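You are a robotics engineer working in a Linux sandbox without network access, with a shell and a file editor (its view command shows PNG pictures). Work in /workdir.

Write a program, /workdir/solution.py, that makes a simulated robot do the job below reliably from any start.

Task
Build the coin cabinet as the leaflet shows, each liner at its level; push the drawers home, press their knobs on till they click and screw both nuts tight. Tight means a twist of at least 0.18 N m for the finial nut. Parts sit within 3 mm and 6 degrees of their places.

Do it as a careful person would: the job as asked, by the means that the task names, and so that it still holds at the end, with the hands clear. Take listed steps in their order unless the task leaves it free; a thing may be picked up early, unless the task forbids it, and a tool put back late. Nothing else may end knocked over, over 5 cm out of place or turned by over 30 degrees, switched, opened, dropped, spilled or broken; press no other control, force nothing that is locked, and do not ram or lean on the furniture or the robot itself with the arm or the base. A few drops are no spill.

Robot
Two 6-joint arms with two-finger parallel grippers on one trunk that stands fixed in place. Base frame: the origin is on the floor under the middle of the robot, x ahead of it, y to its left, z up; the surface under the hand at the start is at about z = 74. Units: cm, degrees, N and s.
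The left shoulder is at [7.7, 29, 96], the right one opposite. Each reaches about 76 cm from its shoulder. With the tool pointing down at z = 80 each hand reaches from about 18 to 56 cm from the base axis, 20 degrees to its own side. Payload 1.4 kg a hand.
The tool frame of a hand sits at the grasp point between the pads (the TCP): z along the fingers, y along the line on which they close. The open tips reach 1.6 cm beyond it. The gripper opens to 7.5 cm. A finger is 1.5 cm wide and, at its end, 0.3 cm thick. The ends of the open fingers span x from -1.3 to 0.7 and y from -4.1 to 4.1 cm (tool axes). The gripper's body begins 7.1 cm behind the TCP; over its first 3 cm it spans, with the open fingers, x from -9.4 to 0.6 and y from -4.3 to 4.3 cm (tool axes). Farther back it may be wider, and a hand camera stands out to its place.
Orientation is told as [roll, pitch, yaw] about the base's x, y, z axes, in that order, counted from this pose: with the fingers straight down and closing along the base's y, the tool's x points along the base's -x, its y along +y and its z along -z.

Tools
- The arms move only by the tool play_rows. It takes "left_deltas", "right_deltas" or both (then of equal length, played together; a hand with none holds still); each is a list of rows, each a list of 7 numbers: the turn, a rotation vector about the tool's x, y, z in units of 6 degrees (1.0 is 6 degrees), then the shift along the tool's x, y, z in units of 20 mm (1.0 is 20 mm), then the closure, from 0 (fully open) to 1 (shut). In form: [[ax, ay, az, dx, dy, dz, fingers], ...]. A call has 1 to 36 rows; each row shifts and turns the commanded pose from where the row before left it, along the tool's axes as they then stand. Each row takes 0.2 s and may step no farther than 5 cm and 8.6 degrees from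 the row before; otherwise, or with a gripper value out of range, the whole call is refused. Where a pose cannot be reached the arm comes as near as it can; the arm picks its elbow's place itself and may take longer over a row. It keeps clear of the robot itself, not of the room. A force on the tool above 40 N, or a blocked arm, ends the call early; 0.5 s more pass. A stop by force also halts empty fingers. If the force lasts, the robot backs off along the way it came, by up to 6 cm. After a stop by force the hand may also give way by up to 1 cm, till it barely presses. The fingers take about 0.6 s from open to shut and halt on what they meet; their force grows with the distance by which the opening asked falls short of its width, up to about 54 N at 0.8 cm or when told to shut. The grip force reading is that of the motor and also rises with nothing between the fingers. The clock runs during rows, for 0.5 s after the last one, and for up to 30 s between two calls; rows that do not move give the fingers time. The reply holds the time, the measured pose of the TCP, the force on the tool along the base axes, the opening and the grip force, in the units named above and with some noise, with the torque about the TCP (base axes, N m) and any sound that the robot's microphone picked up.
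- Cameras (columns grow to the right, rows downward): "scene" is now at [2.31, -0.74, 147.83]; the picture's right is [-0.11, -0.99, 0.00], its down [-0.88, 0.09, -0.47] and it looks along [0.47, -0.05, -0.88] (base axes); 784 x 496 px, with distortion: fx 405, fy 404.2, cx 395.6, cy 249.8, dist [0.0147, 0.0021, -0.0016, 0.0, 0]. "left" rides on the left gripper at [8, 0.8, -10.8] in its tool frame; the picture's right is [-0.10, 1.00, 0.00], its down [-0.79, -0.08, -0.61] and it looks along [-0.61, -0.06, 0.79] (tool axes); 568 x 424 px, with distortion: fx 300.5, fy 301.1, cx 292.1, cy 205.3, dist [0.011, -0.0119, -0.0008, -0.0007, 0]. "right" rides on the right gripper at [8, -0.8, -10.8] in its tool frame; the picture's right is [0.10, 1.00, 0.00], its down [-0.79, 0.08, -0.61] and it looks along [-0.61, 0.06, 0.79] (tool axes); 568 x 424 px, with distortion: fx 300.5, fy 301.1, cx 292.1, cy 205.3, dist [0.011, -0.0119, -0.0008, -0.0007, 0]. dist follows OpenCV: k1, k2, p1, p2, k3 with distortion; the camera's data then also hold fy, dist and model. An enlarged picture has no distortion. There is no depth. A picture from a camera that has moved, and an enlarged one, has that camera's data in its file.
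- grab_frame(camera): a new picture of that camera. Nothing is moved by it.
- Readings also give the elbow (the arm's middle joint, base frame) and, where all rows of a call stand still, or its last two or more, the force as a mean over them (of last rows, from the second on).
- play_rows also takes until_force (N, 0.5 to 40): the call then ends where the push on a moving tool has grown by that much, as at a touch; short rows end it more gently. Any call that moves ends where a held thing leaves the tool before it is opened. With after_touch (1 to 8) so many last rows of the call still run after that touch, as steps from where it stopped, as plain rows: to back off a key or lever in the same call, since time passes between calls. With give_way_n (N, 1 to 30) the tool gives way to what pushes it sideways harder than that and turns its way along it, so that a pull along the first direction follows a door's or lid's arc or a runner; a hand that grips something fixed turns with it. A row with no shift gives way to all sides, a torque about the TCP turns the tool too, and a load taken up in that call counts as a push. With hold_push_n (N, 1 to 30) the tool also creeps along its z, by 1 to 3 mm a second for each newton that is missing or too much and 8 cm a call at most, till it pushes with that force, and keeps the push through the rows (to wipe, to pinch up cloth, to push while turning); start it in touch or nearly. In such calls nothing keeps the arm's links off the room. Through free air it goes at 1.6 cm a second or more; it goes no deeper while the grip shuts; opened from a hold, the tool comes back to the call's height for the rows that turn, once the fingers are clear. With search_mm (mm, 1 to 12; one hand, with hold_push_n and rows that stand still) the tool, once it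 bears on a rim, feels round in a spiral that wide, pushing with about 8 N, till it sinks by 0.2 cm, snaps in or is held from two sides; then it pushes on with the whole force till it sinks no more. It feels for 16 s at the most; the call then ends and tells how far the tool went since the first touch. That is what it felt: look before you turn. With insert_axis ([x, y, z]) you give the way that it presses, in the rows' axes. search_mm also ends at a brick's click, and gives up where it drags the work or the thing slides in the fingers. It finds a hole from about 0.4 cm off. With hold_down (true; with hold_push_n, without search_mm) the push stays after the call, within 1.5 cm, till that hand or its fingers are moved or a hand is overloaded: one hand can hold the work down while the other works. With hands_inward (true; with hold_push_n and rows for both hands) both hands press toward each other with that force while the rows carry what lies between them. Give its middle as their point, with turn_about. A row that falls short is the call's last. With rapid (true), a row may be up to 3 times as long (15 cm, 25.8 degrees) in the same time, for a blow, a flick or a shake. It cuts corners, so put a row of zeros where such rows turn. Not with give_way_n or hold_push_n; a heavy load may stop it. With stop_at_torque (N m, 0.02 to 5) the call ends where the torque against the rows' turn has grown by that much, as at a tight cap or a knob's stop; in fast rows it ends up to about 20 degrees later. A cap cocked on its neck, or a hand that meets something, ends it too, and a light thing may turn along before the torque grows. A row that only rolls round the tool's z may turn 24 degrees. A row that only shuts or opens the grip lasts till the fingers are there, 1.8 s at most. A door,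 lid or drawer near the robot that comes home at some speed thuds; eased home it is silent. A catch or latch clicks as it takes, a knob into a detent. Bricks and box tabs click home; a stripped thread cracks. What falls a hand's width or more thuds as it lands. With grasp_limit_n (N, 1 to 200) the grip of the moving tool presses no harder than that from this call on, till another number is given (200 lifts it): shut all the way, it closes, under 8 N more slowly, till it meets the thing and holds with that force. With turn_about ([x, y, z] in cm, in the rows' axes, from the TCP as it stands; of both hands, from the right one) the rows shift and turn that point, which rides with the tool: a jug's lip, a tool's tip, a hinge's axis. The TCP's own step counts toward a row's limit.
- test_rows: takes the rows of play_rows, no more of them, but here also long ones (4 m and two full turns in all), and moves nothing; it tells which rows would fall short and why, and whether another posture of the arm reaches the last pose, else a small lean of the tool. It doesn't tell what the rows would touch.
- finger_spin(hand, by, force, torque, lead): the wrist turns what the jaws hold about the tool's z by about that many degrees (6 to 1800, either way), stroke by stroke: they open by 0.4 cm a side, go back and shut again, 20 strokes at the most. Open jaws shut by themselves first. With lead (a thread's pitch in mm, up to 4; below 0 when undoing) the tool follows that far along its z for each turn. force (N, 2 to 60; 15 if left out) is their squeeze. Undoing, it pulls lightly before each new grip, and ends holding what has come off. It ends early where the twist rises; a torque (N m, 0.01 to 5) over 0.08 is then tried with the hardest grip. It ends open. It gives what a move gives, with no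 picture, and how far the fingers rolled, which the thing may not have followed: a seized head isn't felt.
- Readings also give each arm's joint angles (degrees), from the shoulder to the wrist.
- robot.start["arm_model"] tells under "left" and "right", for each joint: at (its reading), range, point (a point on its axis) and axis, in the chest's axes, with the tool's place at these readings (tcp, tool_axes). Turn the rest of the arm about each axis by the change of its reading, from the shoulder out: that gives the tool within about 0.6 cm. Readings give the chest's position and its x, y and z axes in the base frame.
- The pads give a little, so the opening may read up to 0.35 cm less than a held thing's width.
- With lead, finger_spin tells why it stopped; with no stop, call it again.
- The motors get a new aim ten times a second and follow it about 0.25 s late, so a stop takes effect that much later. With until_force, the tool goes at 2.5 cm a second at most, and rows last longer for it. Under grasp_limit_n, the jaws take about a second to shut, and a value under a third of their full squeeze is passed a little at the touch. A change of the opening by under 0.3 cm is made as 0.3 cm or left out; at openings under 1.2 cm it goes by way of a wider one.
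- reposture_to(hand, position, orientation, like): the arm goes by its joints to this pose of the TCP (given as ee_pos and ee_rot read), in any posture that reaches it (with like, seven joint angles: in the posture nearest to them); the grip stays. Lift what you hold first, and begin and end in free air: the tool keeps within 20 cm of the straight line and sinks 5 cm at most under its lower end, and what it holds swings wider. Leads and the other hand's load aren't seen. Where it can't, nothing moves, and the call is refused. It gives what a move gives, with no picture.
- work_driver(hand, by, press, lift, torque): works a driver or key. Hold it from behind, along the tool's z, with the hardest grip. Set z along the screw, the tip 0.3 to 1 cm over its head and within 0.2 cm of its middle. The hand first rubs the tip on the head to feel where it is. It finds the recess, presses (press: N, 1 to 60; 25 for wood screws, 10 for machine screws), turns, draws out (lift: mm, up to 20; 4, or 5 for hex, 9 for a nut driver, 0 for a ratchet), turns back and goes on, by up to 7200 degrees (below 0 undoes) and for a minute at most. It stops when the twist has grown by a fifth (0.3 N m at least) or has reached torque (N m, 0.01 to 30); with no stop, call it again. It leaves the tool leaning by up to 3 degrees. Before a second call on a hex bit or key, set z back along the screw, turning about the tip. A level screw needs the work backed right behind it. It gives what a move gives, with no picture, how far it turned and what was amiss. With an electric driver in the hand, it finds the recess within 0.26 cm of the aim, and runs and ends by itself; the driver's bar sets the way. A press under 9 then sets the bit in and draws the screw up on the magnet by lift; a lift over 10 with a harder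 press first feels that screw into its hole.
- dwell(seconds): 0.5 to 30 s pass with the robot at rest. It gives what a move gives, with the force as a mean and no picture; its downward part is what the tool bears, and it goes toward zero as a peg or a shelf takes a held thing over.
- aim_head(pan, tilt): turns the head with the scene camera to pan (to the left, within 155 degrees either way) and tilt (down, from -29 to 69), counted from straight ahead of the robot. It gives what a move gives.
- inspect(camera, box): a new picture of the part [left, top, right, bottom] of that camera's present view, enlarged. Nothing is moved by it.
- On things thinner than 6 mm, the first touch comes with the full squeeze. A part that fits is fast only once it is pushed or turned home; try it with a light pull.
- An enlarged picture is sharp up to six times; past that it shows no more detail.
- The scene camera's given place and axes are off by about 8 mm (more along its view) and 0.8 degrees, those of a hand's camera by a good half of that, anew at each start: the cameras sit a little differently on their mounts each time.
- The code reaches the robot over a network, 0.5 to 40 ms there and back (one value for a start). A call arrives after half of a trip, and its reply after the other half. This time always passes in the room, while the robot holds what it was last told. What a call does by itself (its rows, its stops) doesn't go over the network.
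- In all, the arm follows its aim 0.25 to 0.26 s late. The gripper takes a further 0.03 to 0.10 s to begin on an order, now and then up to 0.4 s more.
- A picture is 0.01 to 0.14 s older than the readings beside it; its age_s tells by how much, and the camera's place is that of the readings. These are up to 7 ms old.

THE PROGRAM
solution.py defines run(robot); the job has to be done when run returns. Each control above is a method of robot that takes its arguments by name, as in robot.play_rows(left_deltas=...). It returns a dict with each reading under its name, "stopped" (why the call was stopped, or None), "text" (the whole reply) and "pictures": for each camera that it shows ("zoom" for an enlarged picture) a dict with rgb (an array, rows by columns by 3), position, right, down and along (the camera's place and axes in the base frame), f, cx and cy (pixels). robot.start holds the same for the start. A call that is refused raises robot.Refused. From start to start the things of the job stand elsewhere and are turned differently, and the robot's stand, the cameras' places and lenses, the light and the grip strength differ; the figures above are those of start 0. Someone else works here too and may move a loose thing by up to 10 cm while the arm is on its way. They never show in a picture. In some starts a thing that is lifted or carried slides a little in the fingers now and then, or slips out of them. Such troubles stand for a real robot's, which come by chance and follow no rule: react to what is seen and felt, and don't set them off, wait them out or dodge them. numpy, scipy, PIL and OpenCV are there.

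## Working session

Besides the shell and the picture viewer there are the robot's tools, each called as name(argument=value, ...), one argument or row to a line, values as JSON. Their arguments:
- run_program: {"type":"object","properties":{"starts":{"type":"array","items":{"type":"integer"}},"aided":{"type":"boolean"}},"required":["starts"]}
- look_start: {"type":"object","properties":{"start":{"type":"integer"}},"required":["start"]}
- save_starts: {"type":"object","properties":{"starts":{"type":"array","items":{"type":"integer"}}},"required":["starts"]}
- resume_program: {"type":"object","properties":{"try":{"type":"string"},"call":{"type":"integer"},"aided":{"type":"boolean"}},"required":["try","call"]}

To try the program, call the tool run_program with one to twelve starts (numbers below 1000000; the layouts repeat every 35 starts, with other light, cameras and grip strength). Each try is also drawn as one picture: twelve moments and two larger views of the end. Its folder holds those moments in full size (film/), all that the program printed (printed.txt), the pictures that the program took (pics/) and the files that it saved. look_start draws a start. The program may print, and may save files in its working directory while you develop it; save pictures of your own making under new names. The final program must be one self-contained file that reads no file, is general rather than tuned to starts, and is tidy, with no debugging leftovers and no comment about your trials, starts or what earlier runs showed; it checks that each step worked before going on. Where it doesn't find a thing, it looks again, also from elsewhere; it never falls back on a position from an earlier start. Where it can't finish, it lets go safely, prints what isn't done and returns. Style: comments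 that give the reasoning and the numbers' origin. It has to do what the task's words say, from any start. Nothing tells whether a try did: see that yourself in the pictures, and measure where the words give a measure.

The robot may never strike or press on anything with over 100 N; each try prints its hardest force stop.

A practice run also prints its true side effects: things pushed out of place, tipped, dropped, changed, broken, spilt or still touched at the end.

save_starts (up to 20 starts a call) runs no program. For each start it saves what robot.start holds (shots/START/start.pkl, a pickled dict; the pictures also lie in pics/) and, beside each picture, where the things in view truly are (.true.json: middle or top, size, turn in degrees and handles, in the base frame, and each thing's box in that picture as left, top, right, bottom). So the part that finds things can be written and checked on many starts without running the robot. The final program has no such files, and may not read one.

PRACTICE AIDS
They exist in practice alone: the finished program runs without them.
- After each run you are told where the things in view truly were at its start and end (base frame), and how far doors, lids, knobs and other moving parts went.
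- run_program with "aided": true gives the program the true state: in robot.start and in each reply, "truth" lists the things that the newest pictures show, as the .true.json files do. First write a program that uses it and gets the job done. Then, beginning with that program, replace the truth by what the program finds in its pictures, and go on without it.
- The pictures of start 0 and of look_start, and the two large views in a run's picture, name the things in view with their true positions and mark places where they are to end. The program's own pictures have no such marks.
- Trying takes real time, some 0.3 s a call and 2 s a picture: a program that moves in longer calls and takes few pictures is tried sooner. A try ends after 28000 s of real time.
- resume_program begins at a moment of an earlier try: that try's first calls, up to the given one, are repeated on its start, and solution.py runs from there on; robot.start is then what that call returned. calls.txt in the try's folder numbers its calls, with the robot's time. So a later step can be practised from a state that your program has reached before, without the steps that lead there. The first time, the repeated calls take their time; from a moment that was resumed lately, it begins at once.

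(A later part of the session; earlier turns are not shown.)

```bash
cd /workdir; sed -n 1,330p src/j_hands.py
```

```text
# ---------------------------------------------------------------------------
# Handling: taking a part, carrying it, feeding it into its seat and letting go
# ---------------------------------------------------------------------------
PARK = np.array([10.0, -30, 95, 80, 0, 0])     # the hand is high, close in and out of the head's view
# The pads fix a held part's place across the fingers; it may slide and swivel between them.
IN_HAND, SLID = spread((0.25, 0.08, 0.25), (0.7, 2.5, 0.7)), spread((0.9, 0.1, 0.9), (1, 10, 1))


def across_sight(doubt, sight):
    """The doubt with little left of it along a level line of sight, where only the apparent size of a thing would tell."""
    sight = np.r_[unit(sight), 0, 0, 0]
    keep = np.eye(6) - np.clip(1 - 2 * abs(sight[2]), 0, 0.8) * np.outer(sight, sight)
    return keep @ doubt @ keep


class Seat:
    """Where a part goes, and how.

    where() gives its pose from what was last seen of the hosts, a dict of their doubts. It comes in
    against out, a direction in that pose's frame, and meets something that has to fit at each
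    of the gates (cm from home). It is let go at one of the shorts (cm from home), after it has
    been lowered by sink. Until just before the first gate it keeps aside by a vector.
    """

    def __init__(self, where, hosts=None, gates=(), out=EZ, shorts=(0,), air=1.0, sink=0.0, aside=(0, 0, 0)):
        self.where, self.hosts, self.gates, self.out, self.shorts = where, hosts or {}, gates, out, shorts
        self.first, self.sink, self.aside = max(gates, default=0), sink, np.array(aside)
        self.hover = max(self.first, 0.3) + air

    def pose(self, depth, twin):
        return self.where() @ pose(depth * self.out + np.interp(depth - self.first, (0.45, 1.1), (0, 1)) * self.aside) @ twin

    def depth(self, part):
        return at(inv(self.where()), part.world[:3, 3]) @ self.out

    def outward(self):
        return self.where()[:3, :3] @ self.out

    def stops(self, kind):
        return [Stop(self.pose(short, S), self.outward() * (self.hover - short), 0.15 * short, S, short)
                for S in twins(kind) for short in self.shorts]

    def rest(self, depth, twin=np.eye(4)):
        """The pose in which a part that is let go at this depth comes to rest."""
        return shifted(self.pose(depth, twin), -self.sink * EZ)

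    def shaken(self):
        """The hosts' doubts after a jolt. What is held in a seat has no more play than before."""
        return {host: doubt if doubt is LOOSE_FIT else 12 * doubt for host, doubt in self.hosts.items()}

    def rests(self, part):
        """The poses in which the part may be left. One that is let go short of home may stay as far in as it has got."""
        depth = np.clip(self.depth(part), 0, max(self.shorts) and max(self.shorts) + 0.5)
        return [self.rest(depth, S) for S in twins(part.kind)]

    def off(self, part):
        """How far the worst corner of the part lies from its place; for a round part, the worst end."""
        points = part.shape.corners * ((0, 0, 1) if isinstance(part.shape, Turned) else 1)
        return np.linalg.norm([at(T, points) - at(part.world, points) for T in self.rests(part)], axis=2).max(1).min()

    def takes(self, part):
        """Whether the part was seen in its place. If so, its height and tilt are the seat's from now on."""
        if self.off(part) > (0.6 if self.gates else 1.5):
            return False
        T = min(self.rests(part), key=lambda T: apart(T, part.world)[1])
        part.move_to(nudged(T, gap(part.world, T) * (1, 1, 0, 0, 0, 1)))
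        return True


class Hands(Bench):
    def __init__(self, robot):
        super().__init__(robot)
        self.grips = grip_table()

    def clicked(self):
        """Whether a knob has been heard to snap in during the present step."""
        return 'snap' in self.link.heard

    def travel(self, arm, goal, must=True):
        """Go to the posture through free air. Returns whether there was a way."""
        cargo = upright = None
        if arm.held:
            cargo = np.vstack([skin(p, arm.tool.T) for p in self.parts if arm.tool in p.lineage()])
            upright = arm.held.T[:3, 2] if arm.held.kind == 'drawer' else None
        way = arm.route(goal, self.obstacles(arm.tool), arm.opening, cargo, upright)
        if way is None and must:
            raise Trouble(f'the {arm.name} arm has no free way')
        if way is None:
            return False
        arm.follow(way[1:], 12 if arm.held else 18)
        log('travel', arm.name, len(way) - 1, 'legs to', arm.tool.T[:3, 3], goal.round(), 'lag', arm.aim - arm.q)  #DBG
        return True

    def nearest(self, point):
        return min(self.arms, key=lambda arm: np.linalg.norm(arm.base - point))

    def park(self, arm):
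        goal = PARK * (arm.side, 1, 1, 1, 1, 1)
        if np.abs(arm.q - goal).max() > 4:
            self.travel(arm, goal)

    def get_bearings(self, arm, tray):
        """The readings are some degrees off; views of the tray from well above it show by how much."""
        for yaws, lean in (((0, 20, 40), 10), ((-50, -35, -20, 50, 70), -10)):
            q, slack = arm.backward(np.array([pose((min(tray.T[0, 3] - 6, 38), np.clip(tray.T[1, 3], -34, 34), 97),
                                                   rot(EZ, arm.side * yaw) @ rot(EY, 180 + lean)) for yaw in yaws]))
            self.travel(arm, q[(np.minimum(slack, 5) - 0.01 * np.arange(len(q)) - 5 * arm.unlucky(q)).argmax()])
            if not self.look([arm], {}):
                raise Trouble(f'the {arm.name} hand does not recognise its tray')
        log('errors', arm.errors[:6] * (1, 1, 1, 57, 57, 57), arm.errors[6:])  #DBG

    def best_opening(self, arm, part, T, grip):
        """The opening that leaves the fingers most room as they come to the pose T or leave it."""
        q, width = arm.reach([drawn_back(T, d) for d in spaced(0, grip.back, 1)]), grip.width
        bodies = self.obstacles(part) if isinstance(part.shape, Turned) else self.obstacles()
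        spares = np.minimum([SPARE, 0.55, 0.7, 0.9], (FULL_OPENING - width) / 2)
        room = [min(arm.room(q, bodies, width + 2 * s, wary=False).min(), s) + 0.1 * s for s in spares]
        return width + 2 * spares[np.argmax(room)]

    def see_loose(self, arm, part):
        """Measure a part that lies before the hand."""
        around = at(part.world, corners(part.shape.bounds[0] - 1, part.shape.bounds[1] + 1))
        aslant = part.kind in WELL_RADII and part.world[2, 2] < math.cos(math.radians(2))
        doubt = resting(0.3, 2.5, 0.4 if aslant else 0.06)
        if not (isinstance(part.shape, Turned) and part.parent is None):
            seen = self.look([arm], {part: doubt}, around, around if isinstance(part.shape, Turned) else None)
            part.doubted = not seen
        # Half of a small round outline finds some edge in any attitude, so a fit that is less than good has to beat the others.
        elif not (seen := self.look([arm], {part: across_sight(doubt, part.middle - arm.camera.world[:3, 3])}, around, around, 0.78)):
            point, before = part.middle, part.T
            self.measure([arm], {})
            if not self.spot(part, [part.T, *self.attitudes(part.kind, *point[:2])], None, (0.4, 8), 0.58):
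                self.false_leads.append(point)
            elif part.T[:3, 2] @ before[:3, 2] > math.cos(math.radians(15)):
                part.T, seen = unspun(part.T, before), True
        if not seen or part.kind == 'knob' and self.lies_reversed(part):
            raise Trouble(f'the {part.name} is not where or as it was')

    def close_on(self, arm, part, grip, hold, force=200):
        """Bring the fingers round the part, by sight, and shut them. hold() is the hand's pose for that."""
        def short(distance):
            return drawn_back(hold(), distance)

        opening = self.best_opening(arm, part, hold(), grip)
        arm.open_to(opening)
        self.travel(arm, arm.reach(short(grip.back)))
        for _ in range(3):
            self.see_loose(arm, part)
            far = arm.miss(short(grip.back), TIPS) > 0.8
            arm.settle(short(grip.back), within=0.2, tries=2)
            if not far:
                break
        # A knob that is nudged rolls far, so the room is judged again from close by.
        if part.kind == 'knob' and arm.room(arm.reach([short(1), hold()]), self.obstacles(part), grip.width + 2 * SPARE,
                                            wary=False).min() < grip.least_room - 0.1:
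            raise Trouble(f'there is no room for that grip on the {part.name}')
        if abs(opening - (better := self.best_opening(arm, part, hold(), grip))) > 0.3:
            arm.open_to(better)
        arm.slide(short(0.4))
        arm.settle(hold(), within=0.1, tries=4)
        log(' at grip, miss', gap(arm.tool.T, hold()) * (1, 1, 1, 57, 57, 57), 'opening %.2f' % opening)  #DBG
        self.pinch(arm, part, grip, force)

    def pinch(self, arm, part, grip, force):
        opening = arm.opening
        arm.open_to(0, grasp_limit_n=force)
        log(' closed', arm.opening)  #DBG
        if not max(grip.width - (0.4 if force == 200 else 1), grip.width / 3) < arm.opening < grip.width + 0.3:
            arm.open_to(opening)
            arm.slide(drawn_back(arm.tool.T, grip.back))
            raise Trouble(f'the fingers missed the {part.name}')

    def take(self, part, move):
        arm, grip, stop = move.arm, move.grip, move.start
        part.T = part.T @ stop.twin
        log('TAKE', part.name, arm.name, 'score %.1f' % move.score, 'tcp', grip.T[:3, 3], 'z', grip.T[:3, 2], 'x', grip.T[:3, 0], 'to', move.end and (move.end.T[:3, 3], round(yaw_of(move.end.T))))  #DBG
        self.park(arm.other)
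        self.close_on(arm, part, grip, lambda: part.world @ grip.T)
        part.attach(arm.tool)
        arm.held, arm.grip, part.way_out = part, grip, None
        # The pads have squared the part up; only its place along them and its swivel stay as they were.
        off = part.T @ grip.T
        part.T = pose(off[:3, 3] * (1, 0, 1), rot(EY, math.degrees(rotvec(off)[1]))) @ inv(grip.T)
        arm.slide(shifted(arm.tool.T, stop.out + 0.3 * EZ), 4)
        self.check_grip(arm)

    def play_both(self, aims):
        """Run both arms through as many aims. Returns why they were stopped, if they were."""
        for i in range(0, len(aims[0]), 36):
            rows = {arm.name + '_deltas': arm.rows(own[i:i + 36]) for arm, own in zip(self.arms, aims)}
            if stopped := self.left.heed(self.link.call('play_rows', **rows)):
                self.right.aim = self.right.q
                return stopped
        return None

    def land(self, height, patience):
        """Lower both hands in small steps, each until it is at the height or has fallen behind its steps by patience."""
        asked = np.array([arm.tool.T[2, 3] for arm in self.arms])
        for _ in range(18):
            now = np.array([arm.tool.T[2, 3] for arm in self.arms])
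            steps = 0.3 * ((now > height) & (now - asked < patience))
            log('  land', now - height, now - asked)  #DBG
            if not steps.any():
                break
            self.play_both([[arm.aim + arm.reach(shifted(arm.tool.T, -step * EZ)) - arm.q] for arm, step in zip(self.arms, steps)])
            asked -= steps

    def carry_plinth(self, goal, height):
        """Lift the plinth by both rods, since it would swing round one, and set it down at the goal.

        The hands hold the rods at the height and keep their bearing; the rods roll between the pads.
        """
        plinth, lift = self.plinth, 3.5 * EZ
        midway = nudged(plinth.T, gap(goal, plinth.T) / 2)
        holds = []
        for arm in self.arms:
            rod = (0, arm.side * math.copysign(ROD_Y, midway[1, 1]), height)
            # The hands come from their own sides, so that the arms keep apart when the rods stand in a row.
            grips = [Grip(pose(R=rot(EZ, -arm.side * heading) @ rot(EY, 90 + dip)), 0.5, max(0, 60 - heading) / 15, 3.3)
                     for heading in range(20, 81, 10) for dip in (15, 30, 45)]
            stops = [Stop(pose(at(T, rod)), lift) for T in (plinth.T, midway, goal)]
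            grip = best_grip([arm], stops, grips, self.obstacles(plinth))[1]
            holds.append(lambda T, rod=rod, grip=grip: pose(at(T, rod)) @ grip.T)
            self.close_on(arm, plinth, grip, lambda: holds[-1](plinth.T))
        lags = np.zeros((2, 3))
        for way in ([plinth.T, shifted(plinth.T, lift), shifted(goal, lift)], [shifted(goal, lift), shifted(goal, 1.5 * EZ)]):
            way = [T for A, B in zip(way, way[1:]) for T in line(A, B, 0.9)]
            stopped = self.play_both([arm.reach([shifted(hold(T), lag * min(1, (i + 1) / 3)) for i, T in enumerate(way)])
                                      for arm, hold, lag in zip(self.arms, holds, lags)])
            if stopped:
                break
            # The load pulls the hands off their aims; that is made up for on the way down.
            lags[:, :2] = np.mean([(hold(way[-1]) - arm.tool.T)[:2, 3] for arm, hold in zip(self.arms, holds)], 0)
        # A rod may have slid down in the fingers, so the last stretch goes by feel. After a stop the joints' play comes first.
        self.land(TABLE_Z + height, 0.9 if stopped else 0.5)
        log(' carried', *[gap(a.tool.T, h(goal)) * (1, 1, 1, 57, 57, 57) for a, h in zip(self.arms, holds)], [a.opening for a in self.arms])  #DBG
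        # Where the hands have got to tells where the plinth is, also if they were stopped on the way.
        left, right = (arm.tool.T[:3, 3] for arm in self.arms)
        along = (left - right) * np.sign(midway[1, 1])
        plinth.T = flat_pose(*(left + right)[:2] / 2, TABLE_Z, math.degrees(math.atan2(-along[0], along[1])))
        for arm in self.arms:
            arm.relax()
        for arm in self.arms:
            arm.open_to(3)
            arm.slide(drawn_back(arm.tool.T, 4))
        if not self.look(self.arms, {plinth: 9 * NUDGED}, at(plinth.T, plinth.shape.corners)):
            raise Trouble('the plinth is not seen where it was set down')

    def check_grip(self, arm):
        if not arm.holds():
            part, arm.held = arm.held, None
            part.attach(None)
            part.found = False
            raise Trouble(f'the {part.name} has slipped out of the {arm.name} hand')

    def spots(self, part, barred=()):
        """Free, level places between and on the trays where the part can wait, clear of the barred bodies."""
        frame, stops, lo, hi = self.between, [], *part.shape.bounds
        # A flat part may jut a little over the table's edge; a round one keeps away from it.
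        edge = TABLE_FRONT + (2.5 if isinstance(part.shape, Turned) else -2)
        for x, y in itertools.product((-18, *range(-16, 17, 4)), range(-56, 41, 4)):
            point = at(frame, (x, y, 0))
            level = self.level_at(point)
            for yaw, tilt in itertools.product(range(0, 360, 30), {'knob': [90], 'nut': [0, 90, 122]}.get(part.kind, [0])):
                T = tilted(part.kind, *point[:2], level, yaw, tilt) if tilt else \
                    flat_pose(*point[:2], level, yaw) @ pose(-(lo + hi) / 2 * (1, 1, 0))
                outline = at(T, corners(lo - 0.7, hi + 0.7))
                if all(self.level_at(c) == level for c in outline[::2]) and at(inv(frame), outline)[:, 0].min() > edge:
                    stops.append(Stop(T, 1.5 * EZ, 0.01 * abs(y) + tilt / 200 * (part.kind == 'nut'), np.eye(4)))
        balls = skin(part, part.world)
        others = [b for b in self.obstacles(part) if b not in (self.fixtures['table'], *self.trays.values())]
        centres = placed(balls, np.array([s.T for s in stops]))
        room = clearance(centres, balls[:, 3], others + self.holders + list(barred))
        # Open places are tried first, since the hand needs far more room than the part.
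        for stop, space in zip(stops, clearance(centres.mean(1, keepdims=True), np.zeros(1), others, 12.0)):
            stop.cost += 0.05 * (12 - space)
        return [s for s, r in zip(stops, room) if r > 1.0]

    def set_aside(self, part, spots):
        move = self.plan(part, spots, list) if spots else None
        if move is None:
            raise Trouble(f'there is no place to set the {part.name} aside')
        self.take(part, move)
        self.set_down(move.arm, move.end)

    def best_stop(self, arm, stops):
        """The stop that the arm serves best with the grip that it has, or None."""
        grip = Grip(inv(arm.held.T), arm.grip.width, 0, arm.grip.back, arm.grip.firm)
        score = ease(arm, stops, [grip], self.obstacles(arm.tool))[:, 0]
        return stops[score.argmax()] if np.isfinite(score.max()) else None

    def plan(self, part, ends, spots):
        return best_move(self.arms, self.grips[part.kind], pick_stops(part), ends, self.obstacles(part), spots)

    def set_down(self, arm, spot):
        self.put(arm, Seat(lambda: spot.T, out=spot.T[2, :3]), Stop(spot.T, spot.out, twin=spot.twin, short=0), None)

    def fetch(self, part, seat):
        """Get the part into a hand that can take it to the seat. Returns that arm and its stop there."""
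        for _ in range(4):
            arm, spot = next((a for a in self.arms if a.held is part), None), None
            ends = seat.stops(part.kind)
            if arm is None:
                move = self.plan(part, ends, lambda: self.spots(part))
                if move is None and isinstance(part.shape, Turned):
                    # The head alone may misjudge how it lies; and one that has tumbled may need more carries to get the right way up.
                    if self.watch(self.nearest(part.middle), part.middle, [part]):
                        self.see_loose(self.nearest(part.middle), part)
                    move = self.plan(part, self.spots(part), list)
                if move is None and part.kind == 'knob':
                    stop = pick_stops(part)[0]
                    move = Move(*best_grip(self.arms, [stop], squeezes(), self.obstacles(part)), stop, None, 0)
                if move is None:
                    raise Trouble(f'no hand can bring the {part.name} to its place')
                self.take(part, move)
                arm, spot = move.arm, None if move.end in ends else move.end
            if spot is None:
                end = self.best_stop(arm, seat.stops(part.kind))
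                if end is not None:
                    return arm, end
                spot = self.best_stop(arm, self.spots(part))
                if spot is None:
                    raise Trouble(f'there is no place to change the grip on the {part.name}')
            self.set_down(arm, spot)
        raise Trouble(f'no grip on the {part.name} suits its place')

    def watch(self, arm, point, subjects=(), postures=(), distances=(7, 11, 16), outward=EZ):
        """Bring the free hand's camera to where it sees the point from another side than the head does.

        The subjects should show round the point, from its outward side, and the other arm needs room at each of its postures.
```

```bash
cd /workdir; A=1 W=200 dev/l 054_start100 100 200
```

```text
100  closed 0.5
101   land [1.08 0.55] [0. 0.]
102   land [0.81 0.27] [0.03 0.02]
103   land [0.6 0.12] [0.12 0.17]
104   land [0.49 0.06] [0.31 0.41]
105   land [0.42 0.01] [0.54 0.67]
106  carried [ 0.06 0.06 0.42 -0.34 1.36 0.2 ] [-0.17 -0.17 0.01 -0.61 2.2 0.78] [0.53, 0.5]
107  look #7 c62 True [0.85, 0.9] left [-0.16 -0.11 0.08 0.12 0.14 -0.18] right [-0.03 0.07 -0.15 -0.02 -0.11 0.13] 
108       plinth [-0.33 0.04 0.04 0.07 0.02 0.19] 0.89/438 0.85/323 0.96/828 | 74 84 94 93 79 80 80
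109 travel left 1 legs to [ 23.86 33.41 113.48] [ 10. -30. 95. 80. 0. 0.] lag [ 0.06 -0.3 0.84 -0.44 0.4 -0.28]
110 travel right 1 legs to [ 22.8 -33.33 113.7 ] [-10. -30. 95. 80. 0. 0.] lag [-0.57 0.7 -1.03 0.43 0.44 -0.63]
111 plinth True 0.3874513150313706 -0.8092253606298243
112 === CHECKPOINT left tray near call 65 real 157 t 87.3
113 DRAW 7.309717953349825
114 GRIP left -0.8665296642596995 [-0.21 0. 11.47] z [ 0.26 0. -0.97] x [-0. 1. -0.]
115 travel left 1 legs to [57.24 42.37 88.84] [ 9. 51. 55. 63. -4. 101.] lag [-0.33 0.52 -1.18 0.49 -0.34 0.26]
116  look #8 c69 True [0.94] left [ 0.12 0.04 0.01 -0.48 -0.04 0.33] 
117       back [ 0.21 0.1 -0.05 0.21 -0.73 0.68] 0.91/140 0.99/98 | 98 95 88 88 100 100
118  at grip, miss [-0.09 -0.03 -0.18 0.06 -0.01 0.1 ] opening 2.71
119  closed 0.8
120  look #9 c84 True [0.91] left [ 0.03 -0.09 -0.07 -0.24 -0.01 -0.07] 
121       left tray [ 0.34 0.21 -0. 0.03 -0.01 -1.34] 0.90/337 0.81/900 | 94 93 89 92 99 98
122 DRAW 0.8354560694634969
123 === CHECKPOINT left side call 84 real 178 t 109.6
124 TAKE left side left score -3.7 tcp [-0.93 0. 11.14] z [-0.26 0. -0.97] x [ 0.97 0. -0.26] to (array([27.1 , 13.89, 74. ]), -120)
125 travel left 2 legs to [46.65 51.1 89.53] [ 26. 46. 60. 70. 13. -60.] lag [-0.27 0.29 -0.84 0.52 0.19 -0.61]
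126  look #10 c88 True [0.93] left [ 0.33 -0.17 -0.21 -0.14 -0.43 -0.13] 
127       left side [-0.02 -0.01 -0.04 -0.37 0.18 0.01] 0.87/311 0.94/908 | 98 95 90 94 85 99
128  at grip, miss [-0.01 0.05 0.04 0.13 0.19 0.32] opening 3.12
129  closed 1.35
130 PUT left side left [27.1 13.89 74. ] 0
131 travel left 3 legs to [27.52 15.07 87.09] [-34. 7. 123. 54. 15. -94.] lag [-0.35 0.51 0.16 -0.67 0.05 -0.61]
132  look #11 c97 True [0.95] left [-0.01 0. -0.08 0.04 -0.78 0.27] 
133       left side [ 0.08 -0. -0.1 0.13 0.31 0.28] 0.87/208 0.98/456 | 96 95 90 97 68 100
134   line up: miss 0.84 [-0.01 0.33 0.74 0.06 -0.47 -0.24]
135    step 0.25 -> 1.05 astray 0.07 [-0.03 -0.04 0. -0.13 0.28 0.07] lag [ 0. 0.5 0.2 -0.7 -0.4 -0.2] F [-0.8 0.5 -0.4]
136    step 0.25 -> 0.79 astray 0.07 [-0.06 -0.01 0. -0.04 0.18 0.13] lag [ 0. 0.5 0.2 -0.7 -0.5 -0.1] F [-0.5 -0.2 -0.5]
137    step 0.25 -> 0.62 astray 0.03 [ 0.03 -0.01 0. -0.05 0.18 0.03] lag [ 0.2 0.5 0.3 -1. -0.6 0.1] F [ 0.7 -0.4 0.1]
138    step 0.25 -> 0.29 astray 0.12 [ 0.02 -0.1 0. -0.17 -0.11 0.14] lag [ 0.1 0.5 0.2 -0.9 -0.4 0.1] F [-2.6 2.3 -2.2]
139    step 0.17 -> 0.13 astray 0.05 [-0.02 -0.02 0. -0.27 -0.21 0.25] lag [-0.1 0.2 0.5 -1.1 -0.3 -0. ] F [-1.7 -0.1 -0.8]
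140    step 0.17 -> 0.03 astray 0.04 [ 0. 0.02 0. -0.28 -0.2 0.15] lag [-0.1 0.2 0.7 -1.2 -0.4 -0.1] F [ 1. -0.6 2.7]
141    step 0.17 -> -0.01 astray 0.04 [ 0.01 -0.02 0. -0.37 -0.2 0.18] lag [-0.1 0.3 0.9 -1.6 -0.3 -0. ] F [1.1 0.1 7.9]
142    step 0.17 -> -0.03 astray 0.11 [ 0.05 -0.08 0. -0.38 -0.3 0.17] lag [-0.1 0.6 1. -2. -0.2 -0. ] F [ 1.3 0. 13.3]
143  look #12 c111 True [0.96] left [ 0.04 -0.07 0.04 -0.22 -0.25 0.03] 
144       left side [-0.06 -0.13 -0.02 -0.12 0.01 -0.07] 0.95/280 0.98/588 | 94 94 90 91 100 75
145  placed left side True off 0.22 [ 0.07 -0.18 0.08 -0.42 -0.3 0.23]
146 TAKE left side left score -0.2 tcp [ 1.82 0. 11.25] z [ 0.5 0. -0.87] x [-0.87 0. -0.5 ] to (array([39.82, 20.41, 75.42]), -1)
147 travel left 2 legs to [27.06 14.26 88.81] [-26. 6. 121. 57. -31. 95.] lag [-0.24 0.12 0.69 -1.01 -0.52 -0.61]
148  look #13 c115 True [0.95] left [ 0.13 0.06 -0.03 0.14 -0.24 0.06] 
149       left side [ 0.08 0.01 0.03 -0.01 -0.02 -0.05] 0.92/225 0.96/483 | 92 87 94 95 98 98
150  at grip, miss [ 0.06 -0.01 0.05 -0.09 0.17 0.02] opening 3.12
151  closed 1.35
152 PUT left side left [39.75 20.32 75.42] 0
153       REPLY play_rows stopped in row 6 (left hand): the held thing left the tool; the commanded pose is now the measured one {'stopped in row 6 (left hand)': 'the held thing left the tool; the com
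154 TROUBLE left side the left arm stopped in row 6 (left hand): the held thing left the tool; the commanded pose is now the measured one 
155 travel left 1 legs to [ 23.97 33.94 113.07] [ 10. -30. 95. 80. 0. 0.] lag [-0.38 -0.06 -0.02 0.28 0.4 -0.72]
156    spot green liner [41.33 -4.64 74.8 ] 179 0.99 467 False
157    spot red liner [28.24 -4.23 75. ] 79 0.94 558 False
158    spot blue liner [ 41.18 -17.67 74.84] -1 0.99 630 False
159    spot orange liner [ 26.9 -20.53 74.97] 179 0.91 603 False
160    spot top [53.5 -7.35 75.58] 0 0.98 689 False
161    spot plinth [39.58 13.92 74.03] -1 0.85 772 False
162    spot right side [46.3 33.04 74.79] 88 0.92 1085 False
163    spot back [51.8 41.78 74.7 ] -2 0.96 269 False
164    spot drawer 1 [20.33 35.43 74.84] -2 0.95 707 False
165    spot drawer 2 [20.83 50.53 74.85] -2 0.97 615 False
166    spot drawer 3 [32.76 35. 74.78] -2 0.99 688 False
167    spot drawer 4 [33.24 50.07 74.82] -2 0.98 776 False
168    spot board [ 57.81 -24.13 74.62] 0 0.96 391 False
169    spot nut 1 [ 63.53 -26.28 73.97] -9 0.99 84 False
170    spot nut 2 [ 51.03 -20.55 74.8 ] 1 0.99 100 False
171    spot knob 1 [ 41.71 -30.63 75.56] -98 0.98 49 False
172    spot knob 2 [ 36.4 -27.72 75.67] -49 0.97 91 False
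173    spot knob 3 [ 55.56 -34.4 74.92] -170 1.0 86 False
174    spot knob 4 [ 41.59 -25.37 75.68] -41 0.91 43 False
175    spot left side [46.25 33.02 74.84] -92 0.76 845 True
176    spot left side [46.28 33.04 74.83] 88 0.94 403 True
177    spot left side [47.15 50.92 74.88] -93 0.28 377 False
178    spot left side [46.42 51.09 74.85] 88 0.34 180 False
179    spot left side [46.32 33.06 74.8 ] 88 0.94 387 True
180    spot left side [40.09 28.07 74.49] 86 0.42 140 False
181    spot left side [34.77 19.85 74.01] -2 0.25 317 False
182    spot left side [29.14 42.79 74.81] 87 0.39 228 False
183    spot left side [46.28 33.02 74.8 ] -92 0.74 823 True
184    spot left side [40.47 28.25 74.9 ] -93 0.36 352 False
185    spot left side [34.06 17.63 73.99] 179 0.42 215 False
186    spot left side [29.01 42.76 74.8 ] -92 0.23 322 False
187    spot left side [46.32 33.06 74.8 ] 88 0.94 387 True
188    spot left side [40.09 28.07 74.49] 86 0.42 140 False
189    spot left side [34.77 19.85 74.01] -2 0.25 317 False
190    spot left side [29.14 42.79 74.81] 87 0.39 228 False
191    spot left side [34.12 6.18 74. ] -2 0.47 518 False
192    spot left side [28.58 29.18 74.76] 87 0.43 240 False
193    spot left side [42.51 34.81 74.8 ] 41 0.3 119 False
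194    spot left side [45.14 38.24 74.79] 88 0.47 157 False
195    spot left side [17.29 30.26 73.75] 88 0.64 150 False
196    spot left side [18.72 44.21 74.21] 88 0.5 162 False
197    spot left side [46.41 33.42 74.8 ] 88 0.71 230 True
198    spot left side [45.25 32.36 75.59] 88 0.84 460 True
199    spot left side [46.28 33.02 74.8 ] -92 0.74 823 True
200    spot left side [40.47 28.25 74.9 ] -93 0.36 352 False
```

```bash
cd /workdir; sed -n 330,605p src/j_hands.py
```

```text
        The subjects should show round the point, from its outward side, and the other arm needs room at each of its postures.
        """
        turns = [rot(EZ, azimuth) @ rot(EY, 90 + dip) @ rot(EZ, roll)
                 for azimuth in range(-120, 121, 15) for dip in (10, 30, 50, 70) for roll in range(0, 360, 45)]
        # These places in the tool's frame show in the free half of the picture, well beyond the fingertips.
        T = np.array([pose(point, R) @ pose((0.45 * (d - 7), 0, -d)) for R in turns for d in distances])
        q, slack = arm.backward(T)
        eyes = at_many(T, arm.camera.T[:3, 3])
        sine = np.linalg.norm(np.cross(unit(point - eyes), unit(point - self.head.T[:3, 3])), axis=1)
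        score = sine - 0.02 * np.linalg.norm(point - eyes, axis=1) - 0.0005 * np.abs(q - arm.q).sum(1) - 0.5 * arm.unlucky(q)
        score -= 0.8 * np.clip(0.3 - unit(eyes - point) @ outward, 0, 1)
        order = [k for k in np.argsort(-score) if slack[k] > 8 and sine[k] > 0.5][:400]
        worker, here = arm.other, arm.other.q
        for worker.q in [*postures, here]:
            worker.tool.T = worker.forward(worker.q)[1]
            order = [k for k, room in zip(order, arm.room(q[order], self.obstacles(), FULL_OPENING)) if room > 1.25] if order else []
        centres, radii = worker.balls()
        marks = [at(s.world, s.shape.outline(at(inv(s.world), self.head.T[:3, 3]))[0]) for s in subjects]
        marks = [m[np.argsort(np.linalg.norm(m - point, axis=1))[:300:6]] for m in marks]

        def shown(eye, points):
            rays = unit(points - eye)
            along = np.clip((centres - eye) @ rays.T, 0, np.linalg.norm(points - eye, axis=1))
            cut = (np.linalg.norm(eye + along[..., None] * rays - centres[:, None], axis=2) < radii[:, None]).any(0)
            return np.mean(~cut & ~hidden(points, eye, self.things()))

        order = sorted(order[:90], key=lambda k: -score[k] - 0.4 * sum(math.log(shown(eyes[k], m) + 0.02) for m in marks))
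        arm.open_to(FULL_OPENING)
        for k in order[:3]:
            log(' watch', arm.name, 'from', eyes[k] - point, 'sine %.2f' % sine[k], [round(shown(eyes[k], m), 2) for m in marks])  #DBG
            try:
                if self.travel(arm, q[k], must=False):
                    return True
            except Trouble:
                arm.taboos.append(q[k])
                raise
        return False

    def nose(self, part, seat, twin):
        """The corners of the end that goes in first, in the part's frame."""
        return part.shape.corners[np.argsort(part.shape.corners @ (twin[:3, :3].T @ seat.out))[:4]]

    def see_held(self, arms, seat, points, shaken=False):
        """Measure the held part against its hosts, with a close look at these points of it. Returns whether it was seen.

        Hosts that have been shaken may lie well off their places.
        """
        self.check_grip(arms[0])
        part = arms[0].held
        around = at(part.world, corners(points.min(0) - 2, points.max(0) + 2))
        hosts, before, pivot = seat.shaken() if shaken else seat.hosts, part.T, np.array([-0.4, 0, 0.8])
        if self.look(arms, {**hosts, part: IN_HAND}, around, around if isinstance(part.shape, Turned) else None):
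            # A knob that is seen clear of the pads has been taken for something behind it.
            if part.kind != 'knob' or at(part.T, [(0, 0, 0.4), (0, 0, 1.5)])[:, 2].min() < FINGERTIP:
                return True
            part.T = before
            return self.measure(arms, {**hosts, part: IN_HAND / 25}, 0.3)
        # The part may have swivelled about the middle of the pads. A few edges would match in any pose.
        for angle in (0, 20, -20, 40, -40):
            part.T = pose(pivot, rot(EY, angle)) @ pose(-pivot) @ before
            if self.measure(arms, {**seat.shaken(), part: SLID}, 0.62 if angle else 0.5, least=40):
                return True
        # What the fingers hide is taken to lie in them as before.
        part.T = before
        return sum(Trace(view, part, self.things(), 0).count for view in self.views) < 40 and self.measure(arms, hosts)

    def line_up(self, arms, seat, twin, within):
        """Hold the part just clear of its seat and square to it, by sight."""
        arm, part = arms[0], arms[0].held
        for _ in range(4):
            # A part can be set down by feel alone.
            if not self.see_held(arms, seat, self.nose(part, seat, twin)) and seat.gates:
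                raise Trouble(f'the {part.name} or its place is not seen')
            goal, points = seat.pose(seat.hover, twin) @ inv(part.T), at(part.T, self.nose(part, seat, twin))
            miss = arm.miss(goal, points)
            log('  line up: miss %.2f' % miss, gap(part.world, seat.pose(seat.hover, twin)) * (1, 1, 1, 57, 57, 57))  #DBG
            arm.settle(goal, points, within, 3)
            if miss < 3 * within:
                break

    def astray(self, arm, seat, twin):
        """How far the held part's nose lies beside its way in, at the worst corner."""
        part = arm.held
        return arm.miss(seat.pose(seat.depth(part), twin) @ inv(part.T), at(part.T, self.nose(part, seat, twin)))

    def step(self, arm, seat, twin, stride, steer):
        """Move the held part in by the stride and take out the share steer of its sideways error."""
        part = arm.held
        now = seat.depth(part)
        here, *ahead = arm.reach([seat.pose(d, twin) @ inv(part.T) for d in spaced(now, now - stride, 1)])
        arm.play(arm.paced(arm.aim + ahead - here + steer * (here - arm.q), 4))
        log('   step %.2f -> %.2f astray %.2f' % (stride, seat.depth(part), self.astray(arm, seat, twin)), gap(inv(seat.where()) @ part.world, inv(seat.where()) @ seat.pose(seat.depth(part), twin)) * (1, 1, 1, 57, 57, 57), 'lag', (arm.aim - arm.q).round(1), 'F', arm.force)  #DBG
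        self.check_grip(arm)
        return now - seat.depth(part)

    def feed(self, arm, seat, twin, depth, stride, steer, patience):
        """Move the held part in to the depth. Returns False if something stops it.

        patience is by how many cm the part may fall behind its steps; 0.1 cm is 2 to 3 N downward.
        Sideways the arm is softer, and both the steps and the patience grow with that.
        """
        owed, scale = 0.0, np.clip(arm.softness(seat.outward(), arm.tool.T[:3, 3]) / 0.1, 1, 3)
        while (left := seat.depth(arm.held) - depth) > 0.04:
            asked = min(stride * math.sqrt(scale), left + 0.02 + owed)
            owed = max(0, owed + asked - self.step(arm, seat, twin, asked, steer))
            if owed > patience * scale:
                return False
            # A long part that has caught with one corner swivels in the fingers and pushes the hand aside.
            if 1 < seat.depth(arm.held) < seat.first and self.astray(arm, seat, twin) > 0.75:
                raise Trouble(f'the {arm.held.name} has caught')
        return True

    def wiggle(self, arm, seat, twin, radius):
        """Rub the part round on what stops it, in three widening turns, until it sinks in."""
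        part = arm.held
        now = seat.depth(part)
        nose = at(part.world, self.nose(part, seat, twin).mean(0))
        push = arm.lead(-2.5 * seat.outward(), nose)
        # The arm is stiff upward, so a level seat gets half the radius that way.
        sideways = seat.where()[:3, 1]
        across = np.cross(seat.outward(), sideways) * (1, 1, 0.5)
        for shares in np.linspace(0, 1, 36).reshape(3, 12):
            poses = []
            for share in shares:
                angle, r = 6 * np.pi * share, radius * (0.4 + 0.6 * share)
                T = seat.where() @ pose(now * seat.out, rot(seat.out, 3 * r * math.sin(1.6 * angle))) @ twin @ inv(part.T)
                poses.append(shifted(T, r * (math.cos(angle) * across + math.sin(angle) * sideways)))
            # While the joints keep moving, their friction cancels out: the spiral needs no lead but the push.
            arm.play(arm.reach(poses) + push)
            log('   wiggle %.2f: %.2f' % (radius, seat.depth(part)), gap(inv(seat.where()) @ part.world, inv(seat.where()) @ seat.pose(seat.depth(part), twin)) * (1, 1, 1, 57, 57, 57), 'lag', (arm.aim - arm.q).round(1), 'F', arm.force)  #DBG
            if now - seat.depth(part) > 0.15:
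                break
        arm.play(arm.paced([arm.reach(seat.pose(seat.depth(part), twin) @ inv(part.T)) + push], 4))

    def pass_gate(self, arm, seat, twin, gate, steer):
        """Ease the part through a place where it has to fit. Returns whether it went through."""
        beyond = max(gate - 0.6, gate / 2)
        for radius in (0.6, 0.9, 1.2, None):
            if self.feed(arm, seat, twin, beyond, 0.17, steer, 0.3 if radius == 0.6 else 0.4) or self.clicked():
                return True
            if radius:
                self.wiggle(arm, seat, twin, radius)
        return False

    def feed_in(self, arm, seat, stop):
        """Take the part from its hover through the gates and home. Returns whether it got there."""
        part, twin, first = arm.held, stop.twin, seat.first
        # The joints take up their play on the way down; the last errors go just above the first gate.
        self.feed(arm, seat, twin, first + 0.3, 0.25, 0.7, 1.2)
        for _ in range(5 * bool(seat.gates)):
            if self.astray(arm, seat, twin) > 0.08 and seat.depth(part) > first + 0.05:
                self.step(arm, seat, twin, 0.02, 0.7)
        for gate in seat.gates:
            if gate < first and not self.feed(arm, seat, twin, gate + 0.25, 0.8, 0.2, 0.7):
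                return False
            if not self.pass_gate(arm, seat, twin, gate, 0.3 if gate == first else 0):
                return False
        self.feed(arm, seat, twin, stop.short + 0.3, 0.8, 0.3 * bool(seat.sink), 0.7)
        # A part that goes all the way is fed on until it bears on its seat; sideways that would shove the host along.
        self.feed(arm, seat, twin, stop.short or (-0.6 if seat.outward()[2] > 0.5 else -0.15), 0.17, 0, 0.25)
        if seat.depth(part) > stop.short + 0.3:
            return False
        if seat.sink:
            rest = seat.rest(seat.depth(part))
            self.feed(arm, Seat(lambda: rest), twin, 0, 0.25, 0, 0.6)
        return True

    def let_go(self, arm, host):
        part = arm.held
        arm.relax()
        part.attach(host)
        arm.held = None
        arm.open_to(self.best_opening(arm, part, arm.tool.T, arm.grip))
        arm.slide(drawn_back(arm.tool.T, arm.grip.back + 0.3))

    def looks_home(self, arms, seat, stop):
        """A host that slid away under the push would have felt the same as a part that went in."""
        part = arms[0].held
        self.see_held(arms, seat, part.shape.corners)
        log('  fed in: off %.2f' % seat.off(part))  #DBG
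        return seat.off(part) < 0.55

    def put(self, arm, seat, stop, host, finish=None):
        """Carry the held part to its seat, feed it in and let go. finish() fastens it or checks on it before that."""
        part, twin, arms = arm.held, stop.twin, [arm]
        log('PUT', part.name, arm.name, seat.where()[:3, 3], stop.short)  #DBG
        self.travel(arm, arm.reach(seat.pose(seat.hover + 0.4, twin) @ inv(part.T)))
        if seat.gates:
            way = [seat.pose(d, twin) @ inv(part.T) for d in spaced(seat.hover, stop.short, 5)]
            mouth = at(seat.pose(seat.gates[0], twin), self.nose(part, seat, twin).mean(0))
            postures = list(arm.reach(way + [drawn_back(way[-1], arm.grip.back)]))
            if self.watch(arm.other, mouth, [part, *seat.hosts], postures, outward=seat.outward()):
                arms.append(arm.other)
        for _ in range(4):
            self.line_up(arms, seat, twin, 0.12 if seat.gates else 0.3)
            clear = arm.tool.T
            # After a stop by force the part is drawn out as after any other failure, if it is still held.
            with contextlib.suppress(Trouble):
                if self.feed_in(arm, seat, stop) and (finish is None or finish(arms, seat, stop)):
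                    break
            self.check_grip(arm)
            if self.clicked():
                break
            arm.relax()
            fed = max(seat.hover - seat.depth(part), (clear - arm.tool.T)[:3, 3] @ seat.outward())
            arm.slide(shifted(arm.tool.T, seat.outward() * (fed + 0.5)), 4)
            seen = self.see_held(arms, seat, part.shape.corners, shaken=True)
            log('  drawn out', seen, seat.depth(part))  #DBG
            # A pin that has stuck in its hole draws the drawer along; the fingertips will press it on.
            if seen and part.kind == 'knob' and seat.depth(part) < 0.8 * PIN_LENGTH:
                break
        else:
            raise Trouble(f'the {part.name} does not go in')
        self.let_go(arm, host)
        around = at(part.world, part.shape.corners)
        seen = (self.look(arms, {**seat.hosts, part: spread(0.15, 1)}, around, around if isinstance(part.shape, Turned) else None)
                or self.measure(arms, {**seat.shaken(), part: spread(0.3, 2)}))
        log(' placed', part.name, seen, 'off %.2f' % seat.off(part), gap(inv(seat.where()) @ part.world, inv(seat.where()) @ seat.pose(stop.short, twin)) * (1, 1, 1, 57, 57, 57))  #DBG
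        if not (seen and seat.takes(part)):
            raise Trouble(f'the {part.name} is not seen in its place')

    def find_in_seat(self, part, seat, host):
        """Look for a part that was let go or lost near its seat. Returns whether it is home there.

        One that has stuck on its way in counts as loose again.
        """
        arm = self.nearest(seat.where()[:3, 3])
        part.found, part.parent = True, host
        part.move_to(seat.rest(0))
        arms = [arm] * self.watch(arm, part.middle, [part], outward=seat.outward())
        around = at(part.world, part.shape.corners)
        self.look(arms, seat.hosts or {self.plinth: NUDGED}, around, around if isinstance(part.shape, Turned) else None)
        doubt = spread(0.15 + 0.4 * np.abs(host.world[:3, :3].T @ seat.outward()), 2)
        for depth in spaced(0, seat.first, 1.2):
            part.move_to(seat.rest(depth))
            if self.measure(arms, {**seat.hosts, part: doubt}, SEEN):
                if seat.takes(part):
                    return True
                part.way_out = seat.outward() * (seat.hover - seat.depth(part))
                part.attach(None)
                return False
        part.attach(None)
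        part.found = False
        return False

    def push(self, body, point, seat, beyond, doubt, finish=None):
        """Push the body into its seat, and try to by beyond, with the fingertips at this point of its front.

        finish() may press on from there.
        """
        def see():
            if not self.look([arm], {**seat.hosts, body: doubt}, at(body.world, body.shape.corners)):
                raise Trouble(f'the {body.name} is not seen')

        # The room is judged with the body at home and the fingers a little short of it.
        now, way_out = body.world, seat.outward() * (seat.depth(body) + 1)
        body.move_to(seat.where())
        try:
            arm, grip = best_grip(self.arms, [Stop(seat.pose(0.4, pose(point)), way_out)], pokes(), self.obstacles())
        finally:
            body.move_to(now)
        poke = pose(point) @ grip.T
        self.park(arm.other)
        arm.open_to(0, grasp_limit_n=20)
        self.travel(arm, arm.reach(seat.pose(seat.depth(body) + 1.3, poke)))
        see()
        arm.settle(seat.pose(seat.depth(body) + 0.6, poke), within=0.2, tries=2)
        arm.slide(seat.pose(0.3, poke), 3)
        arm.settle(seat.pose(-beyond, poke), within=0.08, tries=4)
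        log(' pushed', gap(arm.tool.T, seat.pose(0, poke)) * (1, 1, 1, 57, 57, 57), arm.force)  #DBG
        if finish:
            finish(arm)
        arm.relax()
        arm.slide(seat.pose(2.5, poke))
        body.move_to(seat.where())
        see()
```

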